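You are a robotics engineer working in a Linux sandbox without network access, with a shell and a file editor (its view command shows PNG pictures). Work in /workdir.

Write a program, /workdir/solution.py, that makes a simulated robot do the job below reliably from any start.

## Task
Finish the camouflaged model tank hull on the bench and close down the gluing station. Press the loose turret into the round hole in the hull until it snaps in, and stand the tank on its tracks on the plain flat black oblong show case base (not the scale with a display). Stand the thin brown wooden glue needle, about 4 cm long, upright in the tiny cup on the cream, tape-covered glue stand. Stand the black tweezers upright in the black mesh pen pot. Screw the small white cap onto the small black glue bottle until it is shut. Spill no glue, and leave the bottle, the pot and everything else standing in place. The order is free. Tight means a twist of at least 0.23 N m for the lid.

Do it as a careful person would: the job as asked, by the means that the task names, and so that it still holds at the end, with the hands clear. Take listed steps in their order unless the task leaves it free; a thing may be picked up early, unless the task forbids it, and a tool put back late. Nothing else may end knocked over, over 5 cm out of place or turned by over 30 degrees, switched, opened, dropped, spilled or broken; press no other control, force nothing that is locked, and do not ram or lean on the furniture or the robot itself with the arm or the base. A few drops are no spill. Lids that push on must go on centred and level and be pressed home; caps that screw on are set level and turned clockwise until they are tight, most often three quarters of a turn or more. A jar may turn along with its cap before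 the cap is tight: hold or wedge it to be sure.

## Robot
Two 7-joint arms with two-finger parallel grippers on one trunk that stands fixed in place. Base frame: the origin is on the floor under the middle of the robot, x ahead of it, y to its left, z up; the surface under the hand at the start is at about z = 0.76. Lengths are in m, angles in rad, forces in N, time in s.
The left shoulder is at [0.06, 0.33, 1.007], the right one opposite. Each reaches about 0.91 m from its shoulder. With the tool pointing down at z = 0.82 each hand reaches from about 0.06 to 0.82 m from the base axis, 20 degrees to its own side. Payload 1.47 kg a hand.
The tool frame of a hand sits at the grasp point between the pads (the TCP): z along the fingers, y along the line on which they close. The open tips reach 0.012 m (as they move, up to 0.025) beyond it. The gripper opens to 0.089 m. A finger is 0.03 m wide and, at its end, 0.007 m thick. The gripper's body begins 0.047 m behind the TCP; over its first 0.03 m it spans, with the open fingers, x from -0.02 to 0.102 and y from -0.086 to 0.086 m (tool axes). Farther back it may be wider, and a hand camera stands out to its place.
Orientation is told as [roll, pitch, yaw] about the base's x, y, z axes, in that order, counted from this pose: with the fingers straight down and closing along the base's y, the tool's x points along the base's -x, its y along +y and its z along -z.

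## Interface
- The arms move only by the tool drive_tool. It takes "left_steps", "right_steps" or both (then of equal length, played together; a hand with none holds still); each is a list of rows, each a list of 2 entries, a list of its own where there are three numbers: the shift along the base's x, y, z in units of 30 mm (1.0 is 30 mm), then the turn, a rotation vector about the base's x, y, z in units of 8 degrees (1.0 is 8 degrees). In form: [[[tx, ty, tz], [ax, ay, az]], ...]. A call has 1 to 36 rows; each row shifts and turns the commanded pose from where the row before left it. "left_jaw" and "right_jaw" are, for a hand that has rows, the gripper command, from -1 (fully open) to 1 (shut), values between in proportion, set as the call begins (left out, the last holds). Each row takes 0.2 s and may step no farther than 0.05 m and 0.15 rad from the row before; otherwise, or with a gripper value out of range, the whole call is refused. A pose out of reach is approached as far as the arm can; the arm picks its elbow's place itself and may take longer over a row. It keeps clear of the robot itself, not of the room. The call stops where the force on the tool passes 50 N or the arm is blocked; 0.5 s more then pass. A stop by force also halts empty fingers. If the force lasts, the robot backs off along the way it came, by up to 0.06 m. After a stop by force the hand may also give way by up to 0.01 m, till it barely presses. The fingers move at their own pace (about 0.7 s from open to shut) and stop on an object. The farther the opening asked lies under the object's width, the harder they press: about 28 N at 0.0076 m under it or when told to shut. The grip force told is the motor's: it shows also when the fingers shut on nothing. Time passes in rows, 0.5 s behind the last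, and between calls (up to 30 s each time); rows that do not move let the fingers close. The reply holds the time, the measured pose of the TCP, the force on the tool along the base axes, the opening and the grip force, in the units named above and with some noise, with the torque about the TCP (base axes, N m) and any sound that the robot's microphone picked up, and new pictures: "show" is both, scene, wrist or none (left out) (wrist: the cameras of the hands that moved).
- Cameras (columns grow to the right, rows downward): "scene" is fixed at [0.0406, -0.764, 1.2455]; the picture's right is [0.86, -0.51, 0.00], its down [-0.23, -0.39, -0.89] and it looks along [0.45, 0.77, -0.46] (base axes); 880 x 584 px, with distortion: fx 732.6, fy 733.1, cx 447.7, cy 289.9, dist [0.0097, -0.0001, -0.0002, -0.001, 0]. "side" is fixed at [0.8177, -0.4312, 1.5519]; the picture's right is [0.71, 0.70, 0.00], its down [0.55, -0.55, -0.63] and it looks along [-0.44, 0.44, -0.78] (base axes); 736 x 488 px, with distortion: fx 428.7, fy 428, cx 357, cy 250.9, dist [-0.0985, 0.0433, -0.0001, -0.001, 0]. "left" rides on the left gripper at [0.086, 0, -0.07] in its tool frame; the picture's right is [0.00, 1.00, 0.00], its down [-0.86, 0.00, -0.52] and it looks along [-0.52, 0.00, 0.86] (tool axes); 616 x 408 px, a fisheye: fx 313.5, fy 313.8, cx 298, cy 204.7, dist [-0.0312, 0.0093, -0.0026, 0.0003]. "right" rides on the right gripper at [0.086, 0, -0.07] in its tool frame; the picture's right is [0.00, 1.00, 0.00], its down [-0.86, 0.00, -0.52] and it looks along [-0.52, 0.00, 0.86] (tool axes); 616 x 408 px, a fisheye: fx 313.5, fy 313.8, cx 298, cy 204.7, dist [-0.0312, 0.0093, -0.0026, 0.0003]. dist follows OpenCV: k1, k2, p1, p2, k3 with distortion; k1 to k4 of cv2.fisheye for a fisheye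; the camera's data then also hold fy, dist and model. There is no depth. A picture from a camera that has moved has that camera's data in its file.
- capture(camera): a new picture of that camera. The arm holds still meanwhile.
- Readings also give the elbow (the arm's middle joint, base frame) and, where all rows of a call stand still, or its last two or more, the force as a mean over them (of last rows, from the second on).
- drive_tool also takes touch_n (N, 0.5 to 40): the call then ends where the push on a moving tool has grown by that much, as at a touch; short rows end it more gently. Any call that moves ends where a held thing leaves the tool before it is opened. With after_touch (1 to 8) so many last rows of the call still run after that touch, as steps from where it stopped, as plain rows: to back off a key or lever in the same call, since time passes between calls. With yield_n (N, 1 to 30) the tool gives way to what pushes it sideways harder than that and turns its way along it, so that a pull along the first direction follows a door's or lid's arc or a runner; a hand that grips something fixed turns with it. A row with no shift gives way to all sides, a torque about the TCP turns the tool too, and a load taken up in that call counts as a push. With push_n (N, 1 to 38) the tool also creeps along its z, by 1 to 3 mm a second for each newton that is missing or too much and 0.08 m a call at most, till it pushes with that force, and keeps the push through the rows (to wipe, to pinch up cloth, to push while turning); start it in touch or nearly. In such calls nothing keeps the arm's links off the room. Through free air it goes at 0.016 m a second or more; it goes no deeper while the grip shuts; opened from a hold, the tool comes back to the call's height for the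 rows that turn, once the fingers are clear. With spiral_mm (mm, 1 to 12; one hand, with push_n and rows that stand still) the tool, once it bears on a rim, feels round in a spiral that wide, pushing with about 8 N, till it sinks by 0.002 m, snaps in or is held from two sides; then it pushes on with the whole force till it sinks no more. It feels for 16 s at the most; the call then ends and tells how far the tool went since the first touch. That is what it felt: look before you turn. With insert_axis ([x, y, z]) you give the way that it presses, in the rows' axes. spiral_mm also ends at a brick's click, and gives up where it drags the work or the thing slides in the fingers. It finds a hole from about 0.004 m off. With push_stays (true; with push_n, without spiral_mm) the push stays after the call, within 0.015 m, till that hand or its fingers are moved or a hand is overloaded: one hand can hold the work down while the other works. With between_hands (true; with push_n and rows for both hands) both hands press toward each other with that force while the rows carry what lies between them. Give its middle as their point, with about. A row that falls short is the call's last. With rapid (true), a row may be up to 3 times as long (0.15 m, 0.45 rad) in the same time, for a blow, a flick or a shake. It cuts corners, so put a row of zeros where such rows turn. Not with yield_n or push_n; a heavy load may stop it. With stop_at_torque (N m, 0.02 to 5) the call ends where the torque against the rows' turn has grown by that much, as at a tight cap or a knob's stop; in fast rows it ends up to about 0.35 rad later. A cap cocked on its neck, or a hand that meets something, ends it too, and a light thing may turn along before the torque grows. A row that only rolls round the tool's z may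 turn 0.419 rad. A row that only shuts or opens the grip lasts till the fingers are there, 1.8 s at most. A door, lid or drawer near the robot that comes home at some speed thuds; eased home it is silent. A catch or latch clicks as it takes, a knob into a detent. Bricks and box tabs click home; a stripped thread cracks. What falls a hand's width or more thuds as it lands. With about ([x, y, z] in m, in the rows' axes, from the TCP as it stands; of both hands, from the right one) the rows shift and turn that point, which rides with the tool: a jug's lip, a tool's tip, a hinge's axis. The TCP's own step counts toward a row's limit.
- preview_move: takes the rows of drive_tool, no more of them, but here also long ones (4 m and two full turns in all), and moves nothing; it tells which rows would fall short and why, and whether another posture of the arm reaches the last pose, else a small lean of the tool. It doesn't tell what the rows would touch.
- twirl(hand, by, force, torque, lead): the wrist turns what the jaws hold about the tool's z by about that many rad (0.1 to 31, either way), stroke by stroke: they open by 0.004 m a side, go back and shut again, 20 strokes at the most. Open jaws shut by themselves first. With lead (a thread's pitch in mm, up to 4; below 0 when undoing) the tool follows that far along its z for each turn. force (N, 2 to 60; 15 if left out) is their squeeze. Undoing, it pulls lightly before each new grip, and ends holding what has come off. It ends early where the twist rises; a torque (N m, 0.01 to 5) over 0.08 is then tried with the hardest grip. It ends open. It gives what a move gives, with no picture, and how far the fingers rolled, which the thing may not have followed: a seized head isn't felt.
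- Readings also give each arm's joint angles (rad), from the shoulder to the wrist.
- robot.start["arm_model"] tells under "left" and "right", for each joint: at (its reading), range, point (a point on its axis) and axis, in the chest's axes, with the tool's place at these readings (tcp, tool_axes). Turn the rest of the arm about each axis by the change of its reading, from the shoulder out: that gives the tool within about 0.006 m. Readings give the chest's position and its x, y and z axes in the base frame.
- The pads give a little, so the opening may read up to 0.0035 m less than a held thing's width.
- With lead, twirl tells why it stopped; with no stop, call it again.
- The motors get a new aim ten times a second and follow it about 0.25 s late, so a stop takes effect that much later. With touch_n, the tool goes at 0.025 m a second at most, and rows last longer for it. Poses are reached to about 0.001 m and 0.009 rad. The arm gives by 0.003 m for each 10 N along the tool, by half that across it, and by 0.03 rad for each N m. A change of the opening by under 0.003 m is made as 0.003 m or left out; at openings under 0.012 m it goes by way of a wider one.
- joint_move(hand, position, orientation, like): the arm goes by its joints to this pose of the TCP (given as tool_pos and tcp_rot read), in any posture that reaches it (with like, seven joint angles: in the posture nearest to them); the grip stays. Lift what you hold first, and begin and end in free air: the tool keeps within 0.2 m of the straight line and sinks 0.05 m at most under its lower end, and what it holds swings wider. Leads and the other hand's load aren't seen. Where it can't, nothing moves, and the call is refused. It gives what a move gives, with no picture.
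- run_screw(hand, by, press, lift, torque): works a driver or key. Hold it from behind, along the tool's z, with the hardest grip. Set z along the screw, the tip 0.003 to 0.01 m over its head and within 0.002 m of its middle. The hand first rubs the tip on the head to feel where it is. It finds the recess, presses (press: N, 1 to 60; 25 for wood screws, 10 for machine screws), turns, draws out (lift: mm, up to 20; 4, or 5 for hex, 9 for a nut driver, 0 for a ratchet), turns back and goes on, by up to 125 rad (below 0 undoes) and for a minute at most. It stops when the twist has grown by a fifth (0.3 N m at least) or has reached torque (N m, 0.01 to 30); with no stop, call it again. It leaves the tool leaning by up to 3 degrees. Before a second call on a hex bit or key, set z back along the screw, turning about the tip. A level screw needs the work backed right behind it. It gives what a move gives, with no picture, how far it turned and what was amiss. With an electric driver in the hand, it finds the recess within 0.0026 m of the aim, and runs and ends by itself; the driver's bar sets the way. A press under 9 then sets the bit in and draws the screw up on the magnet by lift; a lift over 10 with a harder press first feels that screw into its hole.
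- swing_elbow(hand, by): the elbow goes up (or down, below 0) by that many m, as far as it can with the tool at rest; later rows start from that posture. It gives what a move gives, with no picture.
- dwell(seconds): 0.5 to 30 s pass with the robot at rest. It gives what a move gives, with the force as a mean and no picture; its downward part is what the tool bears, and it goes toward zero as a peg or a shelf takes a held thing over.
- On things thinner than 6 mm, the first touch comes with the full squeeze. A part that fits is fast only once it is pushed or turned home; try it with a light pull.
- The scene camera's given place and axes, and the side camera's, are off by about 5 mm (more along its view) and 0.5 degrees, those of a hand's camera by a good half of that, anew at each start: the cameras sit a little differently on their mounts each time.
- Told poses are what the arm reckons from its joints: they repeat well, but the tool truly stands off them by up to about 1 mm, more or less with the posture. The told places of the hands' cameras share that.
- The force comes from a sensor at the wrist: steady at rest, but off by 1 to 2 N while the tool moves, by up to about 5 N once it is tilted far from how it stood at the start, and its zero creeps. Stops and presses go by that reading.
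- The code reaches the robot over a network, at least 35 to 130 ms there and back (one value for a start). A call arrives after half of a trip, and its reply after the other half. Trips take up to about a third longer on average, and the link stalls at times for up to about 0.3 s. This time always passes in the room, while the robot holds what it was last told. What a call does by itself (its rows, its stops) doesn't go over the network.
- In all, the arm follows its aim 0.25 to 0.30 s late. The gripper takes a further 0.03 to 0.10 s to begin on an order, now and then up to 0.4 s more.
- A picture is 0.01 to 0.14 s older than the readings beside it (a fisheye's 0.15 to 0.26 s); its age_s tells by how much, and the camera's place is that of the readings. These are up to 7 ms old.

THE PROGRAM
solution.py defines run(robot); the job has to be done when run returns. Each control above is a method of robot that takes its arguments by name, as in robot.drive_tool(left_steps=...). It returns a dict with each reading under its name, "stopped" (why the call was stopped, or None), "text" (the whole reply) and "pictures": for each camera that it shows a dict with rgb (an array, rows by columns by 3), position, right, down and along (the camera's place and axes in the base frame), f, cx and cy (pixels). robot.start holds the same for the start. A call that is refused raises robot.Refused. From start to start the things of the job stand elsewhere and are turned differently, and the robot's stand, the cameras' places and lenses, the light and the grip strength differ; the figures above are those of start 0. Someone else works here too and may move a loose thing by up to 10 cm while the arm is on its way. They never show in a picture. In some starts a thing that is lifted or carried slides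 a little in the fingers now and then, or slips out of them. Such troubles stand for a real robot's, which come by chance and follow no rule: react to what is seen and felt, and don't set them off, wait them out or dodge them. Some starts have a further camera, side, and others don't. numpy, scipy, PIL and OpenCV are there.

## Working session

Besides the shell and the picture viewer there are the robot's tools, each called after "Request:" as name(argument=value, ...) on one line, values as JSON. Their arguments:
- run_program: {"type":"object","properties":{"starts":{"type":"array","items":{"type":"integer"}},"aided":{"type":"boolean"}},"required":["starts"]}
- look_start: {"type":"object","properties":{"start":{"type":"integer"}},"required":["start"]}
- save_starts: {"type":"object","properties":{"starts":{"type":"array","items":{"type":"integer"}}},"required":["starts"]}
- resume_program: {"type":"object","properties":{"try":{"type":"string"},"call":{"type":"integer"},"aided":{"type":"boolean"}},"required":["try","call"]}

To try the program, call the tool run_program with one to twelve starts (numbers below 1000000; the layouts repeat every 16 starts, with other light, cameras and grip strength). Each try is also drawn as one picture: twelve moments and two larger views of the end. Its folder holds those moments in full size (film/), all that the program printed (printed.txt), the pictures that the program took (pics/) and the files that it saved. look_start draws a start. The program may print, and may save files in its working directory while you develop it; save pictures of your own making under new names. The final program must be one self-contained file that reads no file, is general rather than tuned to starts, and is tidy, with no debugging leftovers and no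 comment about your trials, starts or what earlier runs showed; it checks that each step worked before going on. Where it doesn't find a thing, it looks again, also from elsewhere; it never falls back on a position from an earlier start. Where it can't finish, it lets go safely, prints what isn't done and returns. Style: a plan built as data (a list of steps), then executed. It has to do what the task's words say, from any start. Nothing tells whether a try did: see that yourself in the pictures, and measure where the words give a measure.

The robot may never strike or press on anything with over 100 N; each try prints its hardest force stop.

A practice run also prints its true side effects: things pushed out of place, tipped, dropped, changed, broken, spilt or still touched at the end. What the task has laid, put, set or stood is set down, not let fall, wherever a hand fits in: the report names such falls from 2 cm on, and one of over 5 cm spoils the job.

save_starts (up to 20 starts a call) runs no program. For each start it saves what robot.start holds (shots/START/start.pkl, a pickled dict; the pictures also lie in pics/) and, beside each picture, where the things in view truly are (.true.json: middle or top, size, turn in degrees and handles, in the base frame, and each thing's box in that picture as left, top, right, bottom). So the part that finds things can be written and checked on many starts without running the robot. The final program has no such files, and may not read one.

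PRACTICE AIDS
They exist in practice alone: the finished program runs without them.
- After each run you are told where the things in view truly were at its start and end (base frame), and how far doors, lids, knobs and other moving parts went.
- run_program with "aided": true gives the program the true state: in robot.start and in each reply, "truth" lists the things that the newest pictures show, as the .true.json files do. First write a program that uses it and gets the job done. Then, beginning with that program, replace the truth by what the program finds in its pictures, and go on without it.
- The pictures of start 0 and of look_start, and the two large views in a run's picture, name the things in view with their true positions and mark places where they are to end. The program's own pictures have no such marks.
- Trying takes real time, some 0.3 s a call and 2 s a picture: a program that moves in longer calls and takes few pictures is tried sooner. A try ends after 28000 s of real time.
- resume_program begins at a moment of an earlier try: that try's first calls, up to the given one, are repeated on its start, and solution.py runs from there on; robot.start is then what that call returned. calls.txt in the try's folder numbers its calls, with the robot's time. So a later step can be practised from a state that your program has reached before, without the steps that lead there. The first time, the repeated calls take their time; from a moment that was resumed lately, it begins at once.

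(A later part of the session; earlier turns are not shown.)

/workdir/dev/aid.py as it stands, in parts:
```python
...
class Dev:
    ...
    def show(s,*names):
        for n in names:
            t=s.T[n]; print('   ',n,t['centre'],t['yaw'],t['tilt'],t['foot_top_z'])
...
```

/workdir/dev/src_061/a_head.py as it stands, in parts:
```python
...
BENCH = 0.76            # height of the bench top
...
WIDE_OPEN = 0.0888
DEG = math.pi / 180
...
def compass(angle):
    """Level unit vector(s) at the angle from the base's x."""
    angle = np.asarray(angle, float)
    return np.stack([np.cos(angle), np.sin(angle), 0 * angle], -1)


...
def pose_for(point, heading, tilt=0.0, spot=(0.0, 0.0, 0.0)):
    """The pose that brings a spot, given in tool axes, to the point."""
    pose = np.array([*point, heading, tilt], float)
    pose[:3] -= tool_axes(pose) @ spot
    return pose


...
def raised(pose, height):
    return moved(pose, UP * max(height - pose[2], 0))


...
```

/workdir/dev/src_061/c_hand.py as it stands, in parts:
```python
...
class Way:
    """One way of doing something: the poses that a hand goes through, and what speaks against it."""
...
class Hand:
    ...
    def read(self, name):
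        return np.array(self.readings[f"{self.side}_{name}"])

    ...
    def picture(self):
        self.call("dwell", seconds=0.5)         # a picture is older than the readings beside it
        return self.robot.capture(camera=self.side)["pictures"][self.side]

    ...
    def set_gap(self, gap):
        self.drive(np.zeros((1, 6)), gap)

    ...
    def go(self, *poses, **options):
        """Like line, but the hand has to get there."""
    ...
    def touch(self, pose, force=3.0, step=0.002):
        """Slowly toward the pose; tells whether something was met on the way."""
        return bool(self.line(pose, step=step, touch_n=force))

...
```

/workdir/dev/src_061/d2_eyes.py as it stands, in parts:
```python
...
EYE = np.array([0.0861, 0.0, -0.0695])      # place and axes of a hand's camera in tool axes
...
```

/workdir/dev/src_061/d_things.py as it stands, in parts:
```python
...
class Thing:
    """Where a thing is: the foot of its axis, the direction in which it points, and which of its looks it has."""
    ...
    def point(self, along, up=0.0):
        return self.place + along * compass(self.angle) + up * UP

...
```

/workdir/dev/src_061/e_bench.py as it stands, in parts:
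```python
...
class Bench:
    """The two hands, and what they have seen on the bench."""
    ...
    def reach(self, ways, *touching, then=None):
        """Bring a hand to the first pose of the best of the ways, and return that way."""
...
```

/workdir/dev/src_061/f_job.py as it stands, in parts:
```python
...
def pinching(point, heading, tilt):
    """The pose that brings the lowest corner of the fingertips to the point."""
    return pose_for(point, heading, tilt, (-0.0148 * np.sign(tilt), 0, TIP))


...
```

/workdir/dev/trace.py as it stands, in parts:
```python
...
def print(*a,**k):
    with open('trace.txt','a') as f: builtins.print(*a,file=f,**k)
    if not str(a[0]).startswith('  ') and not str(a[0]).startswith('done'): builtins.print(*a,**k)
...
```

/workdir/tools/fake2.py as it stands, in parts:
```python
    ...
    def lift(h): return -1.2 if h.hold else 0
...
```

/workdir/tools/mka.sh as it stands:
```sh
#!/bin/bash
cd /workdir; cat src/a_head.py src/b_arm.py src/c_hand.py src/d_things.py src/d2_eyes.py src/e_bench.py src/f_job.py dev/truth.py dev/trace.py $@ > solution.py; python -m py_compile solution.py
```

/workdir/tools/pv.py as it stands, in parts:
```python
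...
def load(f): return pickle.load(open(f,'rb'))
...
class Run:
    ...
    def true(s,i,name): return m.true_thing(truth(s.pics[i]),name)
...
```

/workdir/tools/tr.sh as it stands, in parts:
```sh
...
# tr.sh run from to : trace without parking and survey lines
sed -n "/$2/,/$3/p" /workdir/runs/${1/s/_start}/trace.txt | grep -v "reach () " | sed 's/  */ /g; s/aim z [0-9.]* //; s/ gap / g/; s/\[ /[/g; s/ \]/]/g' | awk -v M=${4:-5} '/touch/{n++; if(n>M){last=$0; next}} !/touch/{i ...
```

View /workdir/runs/061_start53/film.png

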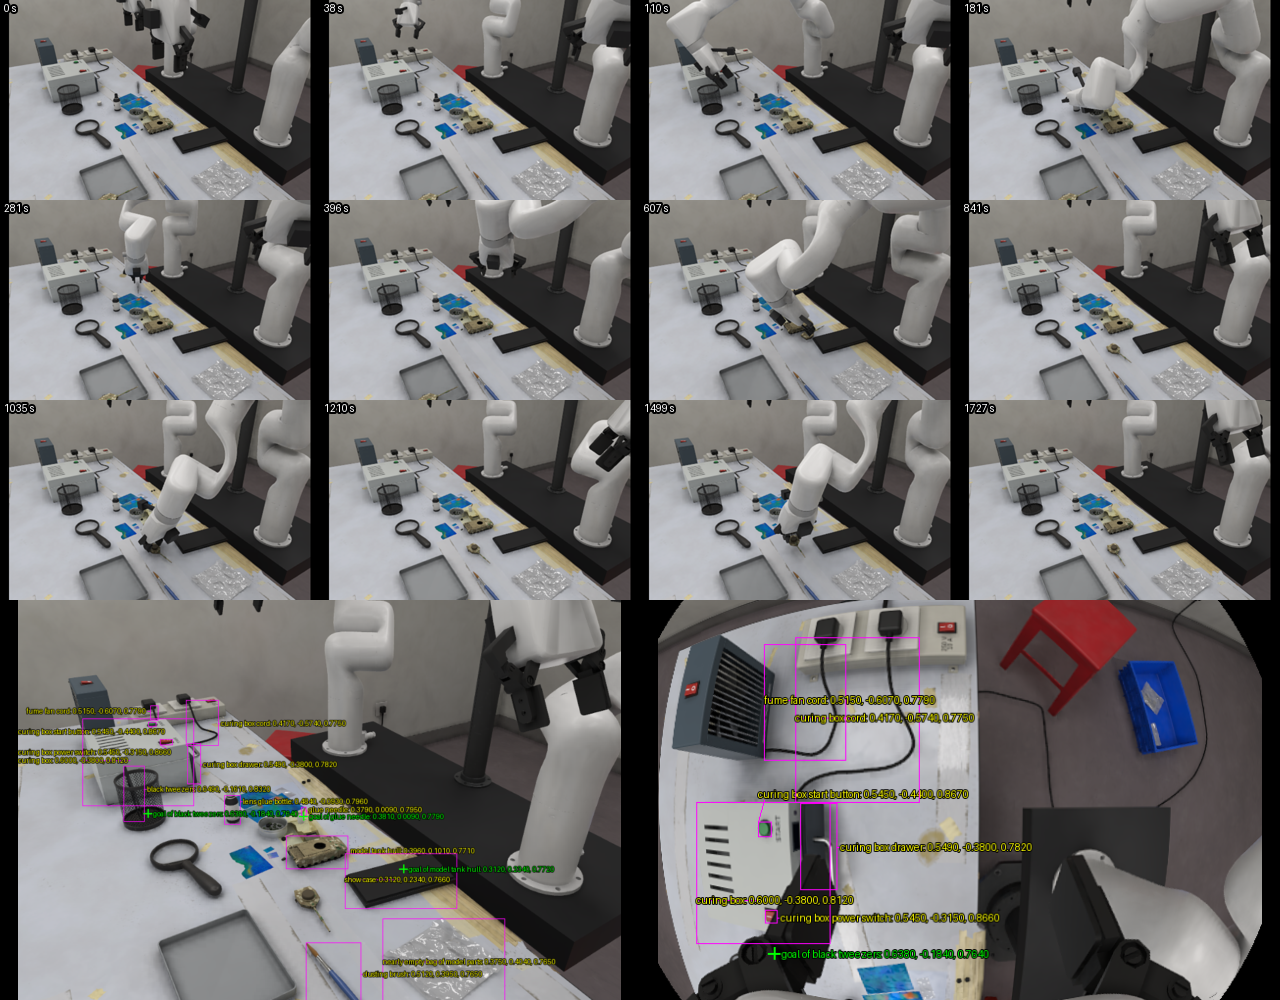

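```bash
cd /workdir && grep -n "" runs/061_start61/trace.txt | sed -n '/screw the cap tight/,$p' | grep -v "reach ()" | sed 's/  */ /g; s/aim z [0-9.]* //; s/; the commanded pose is now the measured one//' | cut -c1-170 | head -150
```

```text
65:done: screw the cap tight
68: located [16] tweezers 0.91 [ 0.3204 -0.2551] -10
71: located [17] pot 1.00 [ 0.6348 -0.1997] 0
72: posture off [ 0.61 -0.27 0.62 3.01 2.14 -0.45 -0.82] [ 0.02 -0.44 1. 2.9 2.68 -0.3 -1.52]
73: reach ('tweezers',) right [ 0.283 -0.2486 0.8261] [-10. 31.] -> [ 0.268 -0.246 0.7891] [-10. 25.] cost 0.0 cpu 0.8 t 260
74: located [18] tweezers 0.89 [ 0.3182 -0.2541] -10
75: touch False [ 0.2653 -0.2441 0.7911] [-10. 25.] F [ 0.5 -0.2 -0.9] gap 0.0195
76: shut right 0.0 [ 0.2652 -0.2435 0.7974] [-10. 25.] F [ 0.5 0. -0.7]
77:setback, stand the tweezers in the pen pot: the fingers shut to 0.0000 m, which is not the tweezers
80: located [19] tweezers 0.92 [ 0.3184 -0.2541] -10
82: handy cpu 2.7 [(2.4, 0.3, -0.32, 170), (3.1, 0.34, -0.37, 260), (3.2, 0.34, -0.37, 305), (3.8, 0.3, -0.32, 125), (4.0, 0.35, -0.43, 305), (4.2, 0.3, -0.32, 305)]
83: reach ('tweezers',) right [ 0.3559 -0.2605 0.8511] [170. 31.] -> [ 0.2812 -0.2477 0.7891] [170. 25.] cost 4.3 cpu 2.5 t 306
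84: located [20] tweezers 0.93 [ 0.3184 -0.2547] -10
85: touch True [ 0.2817 -0.2479 0.7889] [170. 25.] F [ 0.3 -0.1 -0.6] gap 0.0104
86: shut right 0.0029 [ 0.2816 -0.2479 0.7888] [170. 25.] F [-0.1 -0.1 -1. ]
88: touch True [ 0.3179 -0.3394 0.7887] [125. 25.] F [-0.2 -0.3 -0.7] gap 0.0029
90: located [21] tweezers 0.86 [ 0.3403 -0.3709] -54
93: located [22] pot 1.00 [ 0.6352 -0.2001] 0
94: reach ('tweezers',) right [ 0.3179 -0.3402 0.8261] [-54. 31.] -> [ 0.3089 -0.3279 0.7891] [-54. 25.] cost 0.0 cpu 3.2 t 360
95: located [23] tweezers 0.93 [ 0.3413 -0.3706] -54
96: touch True [ 0.3103 -0.3271 0.7889] [-54. 25.] F [-0.2 -0.1 -0.4] gap 0.0203
97: shut right 0.0024 [ 0.3105 -0.3271 0.7889] [-54. 25.] F [ 0.4 0. -1.2]
98: reach ('pot',) right [ 0.6368 -0.201 1.0037] [150. -53.] -> [ 0.6463 -0.2065 0.8897] [150. -53.] cost 0.0 cpu 0.3 t 384
99: touch True [ 0.6485 -0.2066 0.8894] [150. -53.] F [ 0. 0.6 -0.5] gap 0.0024
101: located [24] filled pot 1.00 [ 0.6365 -0.2003] -27
102:done: stand the tweezers in the pen pot
105: located [25] needle 1.00 [0.2609 0.1758] -0
108: located [26] cup 1.00 [0.3327 0.009 ] 0
109: posture off [ 1.02 -0.15 0.63 2.93 2.23 -0.58 -0.67] [ 0.44 -0.29 1.14 2.88 2.48 -0.47 -0.97]
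110: reach ('needle',) left [0.2229 0.1759 0.8261] [-0. 31.] -> [0.2486 0.1758 0.7861] [-0. 57.] cost 2.5 cpu 1.7 t 446
111: located [27] needle 0.98 [0.2611 0.175 ] -0
112: touch True [0.2492 0.1742 0.7861] [-0. 56.] F [0.4 0.1 1.1] gap 0.0125
113: shut left 0.0035 [0.2501 0.1757 0.7856] [-0. 57.] F [-0.5 1.2 7.2]
114: reach ('cup',) left [0.3021 0.0089 0.8485] [180. -42.] -> [0.3011 0.0089 0.8165] [180. -42.] cost 0.0 cpu 0.9 t 468
116: located [28] filled cup 1.00 [0.3249 0.0095] 0
117:done: stand the needle in the glue cup
120: located [29] turret 0.94 [0.6102 0.3175] -179
123: located [30] hull 0.98 [0.3938 0.1456] 90
124: reach ('turret',) left [0.5721 0.3169 0.8301] [ 1. 31.] -> [0.6102 0.3175 0.7967] [1. 0.] cost 0.0 cpu 0.2 t 519
125: located [31] turret 0.94 [0.6106 0.3173] -179
126: touch False [0.6097 0.3178 0.7972] [0. 0.] F [ 0.1 0.4 -0.1] gap 0.0419
127: shut left 0.0352 [0.6097 0.3178 0.7971] [0. 0.] F [0.1 0.5 0. ]
128: STOPPED drive_tool stopped in row 5 (left hand): the held thing left the tool [0.593 0.3071 0.8356] [-7. 0.] t 531
129:setback, set the turret into the hull: the turret slipped out of the fingers
143: found turret on the hull 0.77 [0.5798 0.3123] 175
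145: located [42] turret 0.94 [0.583 0.3081] 173
148: located [43] hull 0.98 [0.3939 0.1455] 90
149: reach ('turret',) left [0.5452 0.3125 0.8301] [353. 31.] -> [0.583 0.3081 0.7967] [353. 0.] cost 0.0 cpu 0.2 t 617
150: located [44] turret 0.95 [0.5838 0.308 ] 173
151: touch False [0.5846 0.3076 0.7967] [-7. -0.] F [-0.1 0.4 0. ] gap 0.0416
152: shut left 0.0355 [0.5846 0.3076 0.7967] [-7. -0.] F [-0.1 0.5 -0.1]
153: STOPPED drive_tool stopped in row 5 (left hand): the held thing left the tool [0.5643 0.2898 0.8345] [-16. 0.] t 628
154:setback, set the turret into the hull: the turret slipped out of the fingers
168: found turret on the hull 0.81 [0.5677 0.3125] 158
170: located [55] turret 0.94 [0.5666 0.3133] 155
173: located [56] hull 0.95 [0.3934 0.146 ] 90
174: reach ('turret',) left [0.5323 0.3297 0.8301] [335. 31.] -> [0.5666 0.3133 0.7967] [335. 0.] cost 0.0 cpu 0.1 t 718
175: located [57] turret 0.95 [0.5665 0.3133] 154
176: touch False [0.5666 0.3129 0.7975] [-26. 0.] F [-0.1 0.2 -0.4] gap 0.0419
177: shut left 0.0352 [0.5665 0.3129 0.7974] [-26. 0.] F [-0.2 0.2 -0.3]
178: STOPPED drive_tool stopped in row 10 (left hand): the held thing left the tool [0.498 0.2477 0.8351] [20. 1.] t 731
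179:setback, set the turret into the hull: the turret slipped out of the fingers
193: found turret on the hull 0.65 [0.5419 0.2712] -160
195: located [68] turret 0.94 [0.5396 0.27 ] -164
198: located [69] hull 0.98 [0.3944 0.1458] 90
199: reach ('turret',) left [0.5031 0.2593 0.8301] [16. 31.] -> [0.5396 0.27 0.7967] [16. 0.] cost 0.0 cpu 0.2 t 821
200: located [70] turret 0.93 [0.5398 0.269 ] -164
201: touch True [0.541 0.2697 0.8004] [16. -1.] F [0.2 0.1 0.3] gap 0.0424
202: shut left 0.0336 [0.541 0.2689 0.8014] [16. -1.] F [-0.7 0.2 2.3]
203: reach ('hull',) left [0.3944 0.1446 0.8332] [-90. -1.] -> [0.3944 0.1446 0.8222] [-90. -1.] cost 4.0 cpu 0.1 t 836
204: touch True [0.3862 0.1439 0.8193] [-90. -0.] F [0.2 0.5 0.2] gap 0.0336
205: peck [0.3944 0.1446 0.8177] [-90. -0.] dF 0.1
206: touch True [0.3947 0.1444 0.814 ] [-90. -0.] F [0. 0.2 0.4] gap 0.0336
208: located [71] tank 0.86 [0.394 0.1466] 91
209:done: set the turret into the hull
211: reach ('tank',) left [0.3944 0.1077 0.8261] [90. 31.] -> [0.3944 0.1458 0.8092] [90. 0.] cost 2.0 cpu 0.2 t 868
212: located [72] tank 0.83 [0.3939 0.147 ] 91
213: shut left 0.0 [0.394 0.1471 0.8443] [91. -0.] F [ 0.1 0.1 -0.2]
214: touch True [0.3936 0.1471 0.8185] [91. -0.] F [0. 0.2 0.4] gap 0.0
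215: heard snap t 879
216: lift 33.23
217: press [0.3969 0.1454 0.8173] [91. -0.] F [-0.1 1.2 11.6]
218: lift -0.24
219: touch False [0.3925 0.1475 0.8082] [91. -0.] F [ 0.2 0.2 -0.1] gap 0.0456
220: shut left 0.0352 [0.3929 0.1474 0.8085] [91. -0.] F [ 0.2 0.5 -0.2]
221: lift -1.15
222: touch True [0.3929 0.1475 0.8085] [91. -0.] F [ 0.4 0. -0.1] gap 0.0352
224: located [73] tank 0.86 [0.3925 0.1455] 92
225:done: press the turret home
228: located [74] tank 0.85 [0.3927 0.1454] 92
231: located [75] case 1.00 [0.306 0.2728] 14
232: reach ('tank',) left [0.3937 0.1074 0.8261] [92. 31.] -> [0.3927 0.1454 0.8092] [92. 0.] cost 2.0 cpu 0.3 t 942
233: located [76] tank 0.81 [0.3927 0.1454] 91
234: touch False [0.3921 0.1459 0.8094] [91. 1.] F [ 0.2 0.1 -0.1] gap 0.0456
235: shut left 0.0352 [0.3921 0.1459 0.8094] [91. 1.] F [0.2 0.2 0. ]
236: STOPPED drive_tool stopped in row 16 (left hand): the held thing left the tool [0.3067 0.2736 0.8502] [13. 1.] t 955
237:setback, stand the tank on the show case base: the tank slipped out of the fingers
240: located [77] ['tank on its base'] [[]] None
243: located [78] ['tank on its base'] [[]] None
246: located [79] ['tank on its base'] [[]] None
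248:setback, stand the tank on the show case base: no tank on its base is to be seen
261: found tank 0.48 [0.3156 0.2289] 28
263: located [90] ['tank'] [[0.37]] None
276: found tank 0.50 [0.32 0.2297] 24
278: located [101] ['tank'] [[0.4]] None
291: found tank 0.48 [0.3198 0.2295] 25
293: located [112] tank 0.45 [0.3207 0.2282] 29
296: located [113] case 0.87 [0.3001 0.2816] 17
297: reach ('tank',) left [0.354 0.2465 0.8261] [209. 31.] -> [0.3207 0.2282 0.8092] [209. 0.] cost 0.0 cpu 0.1 t 1206
298: located [114] ['tank'] [[0.4, 0.18]] None
301: located [115] tank 0.46 [0.3207 0.228 ] 30
303: reach ('tank',) left [0.3537 0.2469 0.8261] [210. 31.] -> [0.3207 0.228 0.8092] [210. 0.] cost 2.0 cpu 0.3 t 1235
304: located [116] ['tank'] [[0.38]] None
307: located [117] tank 0.49 [0.321 0.2278] 28
309: reach ('tank',) left [0.3545 0.2459 0.8261] [208. 31.] -> [0.321 0.2278 0.8092] [208. 0.] cost 4.0 cpu 0.2 t 1264
310: located [118] ['tank'] [[0.43]] None
313: located [119] tank 0.52 [0.3202 0.2282] 31
315: reach ('tank',) left [0.2875 0.2089 0.8261] [31. 31.] -> [0.3202 0.2282 0.8092] [31. 0.] cost 0.0 cpu 0.1 t 1290
316: located [120] tank 0.45 [0.321 0.228] 30
317: touch True [0.3212 0.2295 0.8181] [30. -0.] F [0.3 0. 0.6] gap 0.0461
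318: shut left 0.0016 [0.3237 0.2291 0.826 ] [30. -0.] F [-2.3 4.3 18.8]
319:setback, stand the tank on the show case base: the fingers shut to 0.0016 m, which is not the tank
322: located [121] ['tank'] [[0.38]] None
335: found tank 0.58 [0.3345 0.2111] 32
337: located [132] tank 0.54 [0.333 0.2098] 35
340: located [133] case 1.00 [0.3066 0.2745] 17
341: reach ('tank',) left [0.364 0.2317 0.8261] [215. 31.] -> [0.333 0.2098 0.8092] [215. 0.] cost 0.0 cpu 0.4 t 1419
342: located [134] ['tank'] [[0.37]] None
345: located [135] ['tank'] [[0.4, 0.18]] None
358: found tank 0.55 [0.3344 0.2113] 32
360: located [146] tank 0.56 [0.3329 0.2101] 35
362: reach ('tank',) left [0.3018 0.1883 0.8261] [35. 31.] -> [0.3329 0.2101 0.8092] [35. 0.] cost 0.0 cpu 0.2 t 1503
363: located [147] tank 0.51 [0.3337 0.2101] 35
364: touch True [0.3342 0.2102 0.8161] [35. 0.] F [0.2 0.1 0.5] gap 0.0456
365: shut left 0.0328 [0.3341 0.21 0.8163] [35. 0.] F [ 0.2 -0.3 0.5]
366: STOPPED drive_tool stopped in row 7 (left hand): the held thing left the tool [0.3078 0.2707 0.8494] [18. -0.] t 1515
367:setback, stand the tank on the show case base: the tank slipped out of the fingers
370: located [148] ['tank on its base'] [[]] None
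373: located [149] ['tank on its base'] [[]] None
376: located [150] ['tank on its base'] [[]] None
378:setback, stand the tank on the show case base: no tank on its base is to be seen
391: found ['tank'] 0.51 None
404: found ['tank'] 0.51 None
417: found ['tank'] 0.51 None
418:setback, stand the tank on the show case base: nowhere to be seen: tank
419:not done: set the turret into the hull
420:not done: press the turret home
421:not done: stand the tank on the show case base
```

View /workdir/runs/061_start61/film.png

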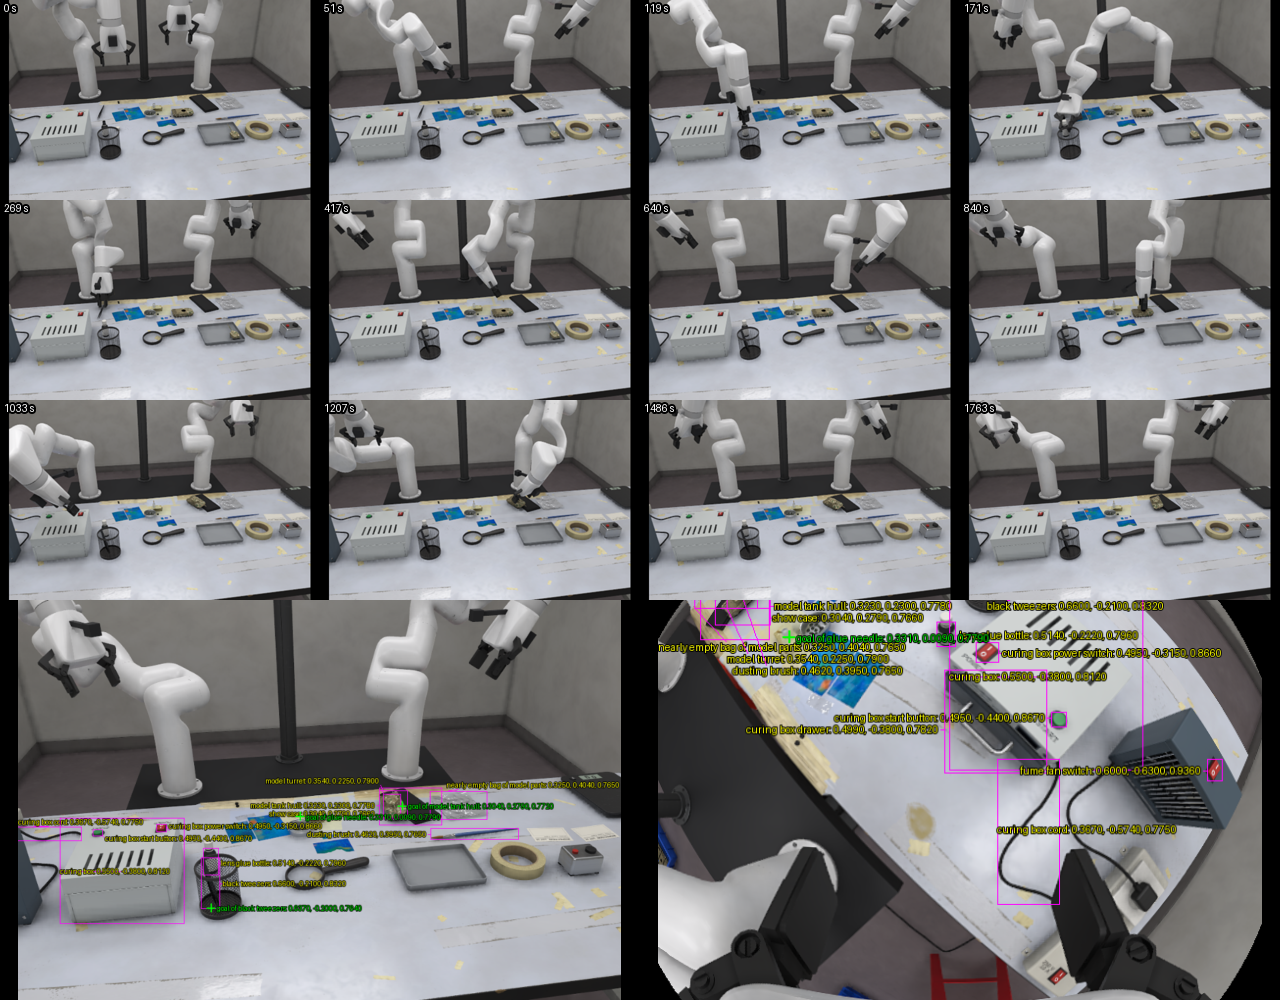

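```bash
cd /workdir && for d in runs/03[0157]_* runs/04[12458]_* runs/05[34]_* runs/061_*; do f=$d/printed.txt; s=$(grep -o "the [a-z]* slipped" $f | awk '{print $2}' | tr '\n' ' '); [ -n "$s" ] && echo "$(basename $d): $s"; done; ls -d runs/03[0157]_* runs/04[12458]_* runs/05[34]_* runs/061_* | wc -l; python3 - <<'EOF'
import json,glob
for f in glob.glob('/workdir/shots/0/**/*.true.json',recursive=True):
    d=json.load(open(f)); d=d if isinstance(d,list) else d.get('things',d)
    for t in d:
        if 'turret' in t['name'] or 'hull' in t['name']: print(t)
EOF
grep -h "shut left 0.03\|shut right 0.03" runs/054_*/trace.txt runs/061_*/trace.txt | awk '{print $3}' | sort | uniq -c
```

```text
031_start6: tank 
037_start21: tank 
037_start22: tweezers 
037_start25: tank 
041_start26: turret 
041_start27: tank 
042_start22: tweezers needle 
042_start25: tweezers needle turret needle 
042_start29: tank 
044_start20: turret 
048_start32: tweezers tweezers 
053_start39: needle 
054_start48: tweezers 
054_start49: tank 
061_start53: turret 
061_start58: needle 
061_start59: tank 
061_start60: turret 
061_start61: turret turret turret tank tank 
73
{'name': 'model tank hull', 'centre': [0.368, 0.074, 0.771], 'size': [0.05, 0.104, 0.022], 'yaw': -106.0, 'tilt': 0, 'foot_top_z': [0.76, 0.782], 'box': [355, 221, 394, 257]}
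{'name': 'grey turret tray', 'centre': [0.585, 0.215, 0.768], 'size': [0.17, 0.135, 0.016], 'yaw': -90.0, 'tilt': 0, 'foot_top_z': [0.76, 0.776], 'box': [438, 222, 525, 296]}
{'name': 'model tank hull', 'centre': [0.368, 0.074, 0.771], 'size': [0.05, 0.104, 0.022], 'yaw': -106.0, 'tilt': 0, 'foot_top_z': [0.76, 0.782], 'box': [301, 289, 381, 326]}
{'name': 'grey turret tray', 'centre': [0.585, 0.215, 0.768], 'size': [0.17, 0.135, 0.016], 'yaw': -90.0, 'tilt': 0, 'foot_top_z': [0.76, 0.776], 'box': [370, 216, 488, 274]}
{'name': 'model tank hull', 'centre': [0.368, 0.074, 0.771], 'size': [0.05, 0.104, 0.022], 'yaw': -106.0, 'tilt': 0, 'foot_top_z': [0.76, 0.782], 'box': [479, 57, 546, 146]}
{'name': 'grey turret tray', 'centre': [0.585, 0.215, 0.768], 'size': [0.17, 0.135, 0.016], 'yaw': -90.0, 'tilt': 0, 'foot_top_z': [0.76, 0.776], 'box': [492, 192, 574, 258]}
{'name': 'model tank hull', 'centre': [0.368, 0.074, 0.771], 'size': [0.05, 0.104, 0.022], 'yaw': -106.0, 'tilt': 0, 'foot_top_z': [0.76, 0.782], 'box': [180, 14, 241, 110]}
{'name': 'grey turret tray', 'centre': [0.585, 0.215, 0.768], 'size': [0.17, 0.135, 0.016], 'yaw': -90.0, 'tilt': 0, 'foot_top_z': [0.76, 0.776], 'box': [262, 170, 389, 254]}
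      1 0.0328
      1 0.0336
      1 0.0339
      1 0.0341
      4 0.0343
      3 0.0344
      1 0.0347
      8 0.0348
      3 0.0349
     15 0.0351
     15 0.0352
     12 0.0355
     10 0.0356
      1 0.0357
      1 0.0359
      2 0.036
      1 0.0363
```

```bash
cd /workdir && cat > dev/e26.py <<'EOF'
def run(robot):
    bench=Bench(robot); hand,right=bench.hands
    t=Thing(np.array([0.6602,0.3154,BENCH+0.004]),math.pi)
    P=lambda up,along=0: pinching(t.point(along,up),0,0)
    hand.go(raised(P(0),1.0),P(0.04)); hand.set_gap(0.044)
    for up in (0.0135,0.0115,0.0095,0.0075,0.0055,0.0035,0.0015,-0.001):
        r=hand.touch(P(up),2.5); hand.set_gap(0); hand.lift()
        print('up',up,r,'z',round(hand.place[2]-P(0)[2],4),'gap',hand.gap,hand.read('mean force'),hand.read('gripper_force'))
        hand.set_gap(0.044)
    hand.go(P(0.0075)); hand.set_gap(0)
    hand.go(P(0.2),pose_for([0.45,0.1,0.98],0,0))
    for name,hd,pt in (('a',90*DEG,[0.45,0.1,0.955]),):
        eye=pose_for(np.array(pt)-compass(hd)*0.13,hd+math.pi,-(90-31)*DEG,EYE)
        bench.views=[None]
    for k,hd in enumerate((0,90*DEG)):
        hand.go(pose_for([0.45,0.1,0.98],hd,0))
        if k==0:
            eye=pose_for(np.array([0.45,-0.03,0.955]),90*DEG,121*DEG,EYE)
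            try: bench.reach([Way(right,[eye],WIDE_OPEN)])
            except Setback as e: print(e)
        cv2.imwrite('side%d.png'%k,cv2.resize(right.picture()['rgb'][104:304,148:448,::-1],None,fx=3,fy=3,interpolation=cv2.INTER_CUBIC))
EOF
tools/mka.sh dev/e26.py
```

```text
(no output)
```

Request:
run_program(starts=[5], aided=true)

```text
start 5: the program crashed; ended at 3 s after 1 calls; force stops 0; side effects: none; picture: runs/062_start5/film.png
truly, at the start (base frame, m): model tank hull middle [0.396, 0.101, 0.771], turned -95.0 degrees; case top [0.312, 0.234, 0.772], turned -99.0 degrees; glue needle middle [0.323, 0.175, 0.762], turned -90.0 degrees; glue cup top [0.381, 0.009, 0.779], turned -90.0 degrees; black tweezers middle [0.314, -0.24, 0.764], turned -115.0 degrees; pen pot top [0.637, -0.186, 0.764], turned 156.0 degrees; lens glue bottle middle [0.479, -0.094, 0.796], turned 20.0 degrees; show case middle [0.312, 0.234, 0.766], turned -99.0 degrees; model stowage box middle [0.455, 0.08, 0.761], turned 20.0 degrees; foil snippet middle [0.466, 0.058, 0.76], its own corners [[0.458, 0.067, 0.76], [0.456, 0.051, 0.76], [0.474, 0.049, 0.76], [0.476, 0.065, 0.76]], 100% lying open; foil snippet middle [0.465, 0.038, 0.76], its own corners [[0.455, 0.042, 0.76], [0.457, 0.03, 0.76], [0.475, 0.034, 0.76], [0.473, 0.046, 0.76]], 100% lying open; foil offcut middle [0.508, 0.051, 0.76], its own corners [[0.48, 0.091, 0.76], [0.489, 0.007, 0.76], [0.533, 0.011, 0.76], [0.535, 0.097, 0.76]], 100% lying open; model road wheel middle [0.426, 0.022, 0.762], turned -69.0 degrees; taped glue stand middle [0.377, 0.011, 0.779], turned -97.0 degrees; rolled tape scrap middle [0.412, 0.016, 0.762], turned 7.0 degrees; holographic foil sheet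 middle [0.395, -0.091, 0.76], its own corners [[0.332, -0.065, 0.76], [0.349, -0.142, 0.765], [0.458, -0.118, 0.76], [0.441, -0.04, 0.76]], 100% lying open
truly, at the end (base frame, m): model tank hull middle [0.396, 0.101, 0.771], turned -95.0 degrees; case top [0.312, 0.234, 0.772], turned -99.0 degrees; glue needle middle [0.323, 0.175, 0.762], turned -90.0 degrees; glue cup top [0.381, 0.009, 0.779], turned -90.0 degrees; black tweezers middle [0.314, -0.24, 0.764], turned -115.0 degrees; pen pot top [0.637, -0.186, 0.764], turned 156.0 degrees; lens glue bottle middle [0.479, -0.094, 0.796], turned 20.0 degrees; grey turret tray middle [0.635, 0.265, 0.768], turned -90.0 degrees; dusting brush middle [0.512, 0.395, 0.765], turned -86.0 degrees; model turret middle [0.635, 0.317, 0.773], turned -89.0 degrees; model stowage box middle [0.455, 0.08, 0.761], turned 20.0 degrees; show case middle [0.312, 0.234, 0.766], turned -99.0 degrees; foil snippet middle [0.466, 0.058, 0.76], its own corners [[0.458, 0.067, 0.76], [0.456, 0.051, 0.76], [0.474, 0.049, 0.76], [0.476, 0.065, 0.76]], 100% lying open; foil offcut middle [0.508, 0.051, 0.76], its own corners [[0.48, 0.091, 0.76], [0.489, 0.007, 0.76], [0.533, 0.011, 0.76], [0.535, 0.097, 0.76]], 100% lying open; nearly empty bag of model parts middle [0.375, 0.404, 0.765]; holographic foil sheet middle [0.395, -0.091, 0.76], its own corners [[0.332, -0.065, 0.76], [0.349, -0.142, 0.765], [0.458, -0.118, 0.76], [0.441, -0.04, 0.76]], 100% lying open
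Traceback (most recent call last):
  File "solution.py", line 1921, in run
    hand.go(raised(P(0),1.0),P(0.04)); hand.set_gap(0.044)
    ~~~~~~~^^^^^^^^^^^^^^^^^^^^^^^^^^
  File "solution.py", line 448, in go
    stopped = self.line(*poses, **options)
  File "solution.py", line 1853, in line
    F=self.read('wrist_force'); r=ln0(self,*poses,step=step,**k)
                                  ~~~^^^^^^^^^^^^^^^^^^^^^^^^^^^
  File "solution.py", line 441, in line
    raise Setback(f"the {self.side} arm was at the end of its reach")
<run_path>.Setback: the left arm was at the end of its reach
```

```bash
cd /workdir && sed -i 's/hand.go(raised(P(0),1.0),P(0.04))/hand.go(raised(P(0),0.88),P(0.04))/; s/hand.go(P(0.2),pose_for/hand.go(P(0.09),pose_for/; s/np.array(\[0.45,-0.03,0.955\])/np.array([0.45,-0.07,0.957])/' dev/e26.py && tools/mka.sh dev/e26.py
```

```text
(no output)
```

Request:
run_program(starts=[5], aided=true)

```text
start 5: the program crashed; ended at 3 s after 1 calls; force stops 0; side effects: none; picture: runs/063_start5/film.png
truly, at the start (base frame, m): model tank hull middle [0.396, 0.101, 0.771], turned -95.0 degrees; case top [0.312, 0.234, 0.772], turned -99.0 degrees; glue needle middle [0.323, 0.175, 0.762], turned -90.0 degrees; glue cup top [0.381, 0.009, 0.779], turned -90.0 degrees; black tweezers middle [0.314, -0.24, 0.764], turned -115.0 degrees; pen pot top [0.637, -0.186, 0.764], turned 156.0 degrees; lens glue bottle middle [0.479, -0.094, 0.796], turned 20.0 degrees; show case middle [0.312, 0.234, 0.766], turned -99.0 degrees; model stowage box middle [0.455, 0.08, 0.761], turned 20.0 degrees; foil snippet middle [0.466, 0.058, 0.76], its own corners [[0.458, 0.067, 0.76], [0.456, 0.051, 0.76], [0.474, 0.049, 0.76],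 [0.476, 0.065, 0.76]], 100% lying open; foil snippet middle [0.465, 0.038, 0.76], its own corners [[0.455, 0.042, 0.76], [0.457, 0.03, 0.76], [0.475, 0.034, 0.76], [0.473, 0.046, 0.76]], 100% lying open; foil offcut middle [0.508, 0.051, 0.76], its own corners [[0.48, 0.091, 0.76], [0.489, 0.007, 0.76], [0.533, 0.011, 0.76], [0.535, 0.097, 0.76]], 100% lying open; model road wheel middle [0.426, 0.022, 0.762], turned -69.0 degrees; taped glue stand middle [0.377, 0.011, 0.779], turned -97.0 degrees; rolled tape scrap middle [0.412, 0.016, 0.762], turned 7.0 degrees; holographic foil sheet middle [0.395, -0.091, 0.76], its own corners [[0.332, -0.065, 0.76], [0.349, -0.142, 0.765], [0.458, -0.118, 0.76], [0.441, -0.04, 0.76]], 100% lying open
truly, at the end (base frame, m): model tank hull middle [0.396, 0.101, 0.771], turned -95.0 degrees; case top [0.312, 0.234, 0.772], turned -99.0 degrees; glue needle middle [0.323, 0.175, 0.762], turned -90.0 degrees; glue cup top [0.381, 0.009, 0.779], turned -90.0 degrees; black tweezers middle [0.314, -0.24, 0.764], turned -115.0 degrees; pen pot top [0.637, -0.186, 0.764], turned 156.0 degrees; lens glue bottle middle [0.479, -0.094, 0.796], turned 20.0 degrees; grey turret tray middle [0.635, 0.265, 0.768], turned -90.0 degrees; dusting brush middle [0.512, 0.395, 0.765], turned -86.0 degrees; model turret middle [0.635, 0.317, 0.773], turned -89.0 degrees; model stowage box middle [0.455, 0.08, 0.761], turned 20.0 degrees; show case middle [0.312, 0.234, 0.766], turned -99.0 degrees; foil snippet middle [0.466, 0.058, 0.76], its own corners [[0.458, 0.067, 0.76], [0.456, 0.051, 0.76], [0.474, 0.049, 0.76], [0.476, 0.065, 0.76]], 100% lying open; foil offcut middle [0.508, 0.051, 0.76], its own corners [[0.48, 0.091, 0.76],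 [0.489, 0.007, 0.76], [0.533, 0.011, 0.76], [0.535, 0.097, 0.76]], 100% lying open; nearly empty bag of model parts middle [0.375, 0.404, 0.765]; foil snippet middle [0.465, 0.038, 0.76], its own corners [[0.455, 0.042, 0.76], [0.457, 0.03, 0.76], [0.475, 0.034, 0.76], [0.473, 0.046, 0.76]], 100% lying open
Traceback (most recent call last):
  File "solution.py", line 1921, in run
    hand.go(raised(P(0),0.88),P(0.04)); hand.set_gap(0.044)
    ~~~~~~~^^^^^^^^^^^^^^^^^^^^^^^^^^^
  File "solution.py", line 448, in go
    stopped = self.line(*poses, **options)
  File "solution.py", line 1853, in line
    F=self.read('wrist_force'); r=ln0(self,*poses,step=step,**k)
                                  ~~~^^^^^^^^^^^^^^^^^^^^^^^^^^^
  File "solution.py", line 441, in line
    raise Setback(f"the {self.side} arm was at the end of its reach")
<run_path>.Setback: the left arm was at the end of its reach
```

```bash
cd /workdir && sed -i 's/hand.go(raised(P(0),0.88),P(0.04))/bench.views=[None]; bench.reach([Way(hand,[P(0.06),P(0.0)],0.044)]); hand.go(P(0.04))/; s/hand.go(P(0.09),pose_for(\[0.45,0.1,0.98\],0,0))/hand.go(P(0.09)); bench.reach([Way(hand,[pose_for([0.45,0.1,0.98],0,0),pose_for([0.45,0.1,0.98],90*DEG,0)],0.035)])/' dev/e26.py && tools/mka.sh dev/e26.py
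```

```text
(no output)
```

Request:
run_program(starts=[5], aided=true)

```text
start 5: the program ran to its end; ended at 75 s after 60 calls; force stops 0; side effects: turret is still touched; picture: runs/064_start5/film.png
truly, at the start (base frame, m): model tank hull middle [0.396, 0.101, 0.771], turned -95.0 degrees; case top [0.312, 0.234, 0.772], turned -99.0 degrees; glue needle middle [0.323, 0.175, 0.762], turned -90.0 degrees; glue cup top [0.381, 0.009, 0.779], turned -90.0 degrees; black tweezers middle [0.314, -0.24, 0.764], turned -115.0 degrees; pen pot top [0.637, -0.186, 0.764], turned 156.0 degrees; lens glue bottle middle [0.479, -0.094, 0.796], turned 20.0 degrees; show case middle [0.312, 0.234, 0.766], turned -99.0 degrees; model stowage box middle [0.455, 0.08, 0.761], turned 20.0 degrees; foil snippet middle [0.466, 0.058, 0.76], its own corners [[0.458, 0.067, 0.76], [0.456, 0.051, 0.76], [0.474, 0.049, 0.76], [0.476, 0.065, 0.76]], 100% lying open; foil snippet middle [0.465, 0.038, 0.76], its own corners [[0.455, 0.042, 0.76], [0.457, 0.03, 0.76], [0.475, 0.034, 0.76], [0.473, 0.046, 0.76]], 100% lying open; foil offcut middle [0.508, 0.051, 0.76], its own corners [[0.48, 0.091, 0.76], [0.489, 0.007, 0.76], [0.533, 0.011, 0.76], [0.535, 0.097, 0.76]], 100% lying open; model road wheel middle [0.426, 0.022, 0.762], turned -69.0 degrees; taped glue stand middle [0.377, 0.011, 0.779], turned -97.0 degrees; rolled tape scrap middle [0.412, 0.016, 0.762], turned 7.0 degrees; holographic foil sheet middle [0.395, -0.091, 0.76], its own corners [[0.332, -0.065, 0.76], [0.349, -0.142, 0.765], [0.458, -0.118, 0.76], [0.441, -0.04, 0.76]], 100% lying open
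truly, at the end (base frame, m): model tank hull middle [0.396, 0.101, 0.771], turned -95.0 degrees; case top [0.312, 0.234, 0.772], turned -99.0 degrees; glue needle middle [0.323, 0.175, 0.762], turned -90.0 degrees; glue cup top [0.381, 0.009, 0.779], turned -90.0 degrees; black tweezers middle [0.314, -0.24, 0.764], turned -115.0 degrees; pen pot top [0.637, -0.186, 0.764], turned 156.0 degrees; lens glue bottle middle [0.479, -0.094, 0.796], turned 20.0 degrees; model turret middle [0.45, 0.069, 0.956], turned -3.0 degrees; model road wheel middle [0.446, -0.008, 0.766], turned 87.0 degrees; model road wheel middle [0.426, 0.022, 0.762], turned -69.0 degrees; foil snippet middle [0.465, 0.038, 0.76], its own corners [[0.455, 0.042, 0.76], [0.457, 0.03, 0.76], [0.475, 0.034, 0.76], [0.473, 0.046, 0.76]], 100% lying open; small parts tin middle [0.43, -0.016, 0.769], turned -90.0 degrees; foil snippet middle [0.466, 0.058, 0.76], its own corners [[0.458, 0.067, 0.76], [0.456, 0.051, 0.76], [0.474, 0.049, 0.76], [0.476, 0.065, 0.76]], 100% lying open; rolled tape scrap middle [0.412, 0.016, 0.762], turned 7.0 degrees; model stowage box middle [0.455, 0.08, 0.761], turned 20.0 degrees; model stowage box middle [0.415, -0.019, 0.766], turned -61.0 degrees
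truly, parts that move: zero button slides from 0 (shut) to 4 (open) mm: -0 at the start, -0 to -0 on the way, -0 at the end; count button slides from 0 (shut) to 5 (open) mm: -0 at the start, -0 to -0 on the way, -0 at the end
up 0.0135 False z 0.0139 gap 0.0324 [0.25 0.08 0.21] 28.7
up 0.0115 False z 0.0115 gap 0.0336 [-0.06  0.15  0.24] 28.0
up 0.0095 False z 0.0095 gap 0.0344 [-0.08  0.15  0.09] 27.5
up 0.0075 False z 0.0071 gap 0.0356 [0.51 0.23 0.46] 28.4
up 0.0055 False z 0.0063 gap 0.0356 [0.23 0.08 0.15] 27.7
up 0.0035 False z 0.0035 gap 0.0352 [-0.11  0.11  0.49] 27.9
up 0.0015 True z 0.0038 gap 0.0352 [ 0.31 -0.07  2.61] 27.5
up -0.001 True z 0.0033 gap 0.0352 [0.27 0.12 2.95] 27.8
```

```bash
cd /workdir && python3 -c "
import cv2,numpy as np
a=[cv2.imread('runs/064_start5/side%d.png'%k) for k in (0,1)]
cv2.imwrite('view/show.png',np.vstack([(255*(x/255.)**0.6).astype(np.uint8) for x in a]))"; grep -a "touch\|shut" runs/064_start5/trace.txt | cut -c1-120
```

```text
   touch False [0.6599 0.3161 0.8032] [-0. -0.] aim z 0.8027 F [0.3 0.  0.1] gap 0.044
   shut left 0.0324 [0.6598 0.316  0.8031] [-0. -0.] F [0.4 0.2 0.2]
   touch False [0.66   0.3158 0.8008] [0. 0.] aim z 0.8007 F [ 0.  -0.2  0.2] gap 0.0444
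   shut left 0.0336 [0.66   0.3158 0.8007] [0. 0.] F [0.  0.1 0.4]
   touch False [0.6597 0.3151 0.7987] [0. 0.] aim z 0.7987 F [-0.2 -0.5  0.3] gap 0.0444
   shut left 0.0344 [0.6598 0.3149 0.7987] [0. 0.] F [-0.1 -0.1 -0.1]
   touch False [0.6604 0.3151 0.7963] [-0.  0.] aim z 0.7967 F [0.7 0.1 0.3] gap 0.0444
   shut left 0.0356 [0.6603 0.3152 0.7963] [-0.  0.] F [0.5 0.4 0.6]
   touch False [0.6604 0.3152 0.7953] [ 0. -0.] aim z 0.7947 F [0.3 0.4 0.1] gap 0.0444
   shut left 0.0356 [0.6605 0.3152 0.7955] [ 0. -0.] F [0.4 0.3 0.2]
   touch False [0.6599 0.3159 0.7926] [0. 0.] aim z 0.7927 F [-0.1  0.3  0.4] gap 0.0444
   shut left 0.0352 [0.6599 0.3162 0.7927] [0. 0.] F [-0.2  0.1  0.4]
   touch True [0.6607 0.3153 0.7921] [0. 0.] aim z 0.7907 F [ 0.2 -0.5  0.2] gap 0.0436
   shut left 0.0352 [0.6605 0.3152 0.793 ] [-0.  0.] F [ 0.4 -0.2  2.5]
   touch True [0.6608 0.3153 0.7918] [-0. -0.] aim z 0.7882 F [-0.2  0.3  0.8] gap 0.044
   shut left 0.0352 [0.6601 0.3156 0.7926] [ 0. -0.] F [0.1 0.3 2.8]
   shut left 0.036 [0.6608 0.3154 0.796 ] [0. 0.] F [0.1 0.2 0.6]
```

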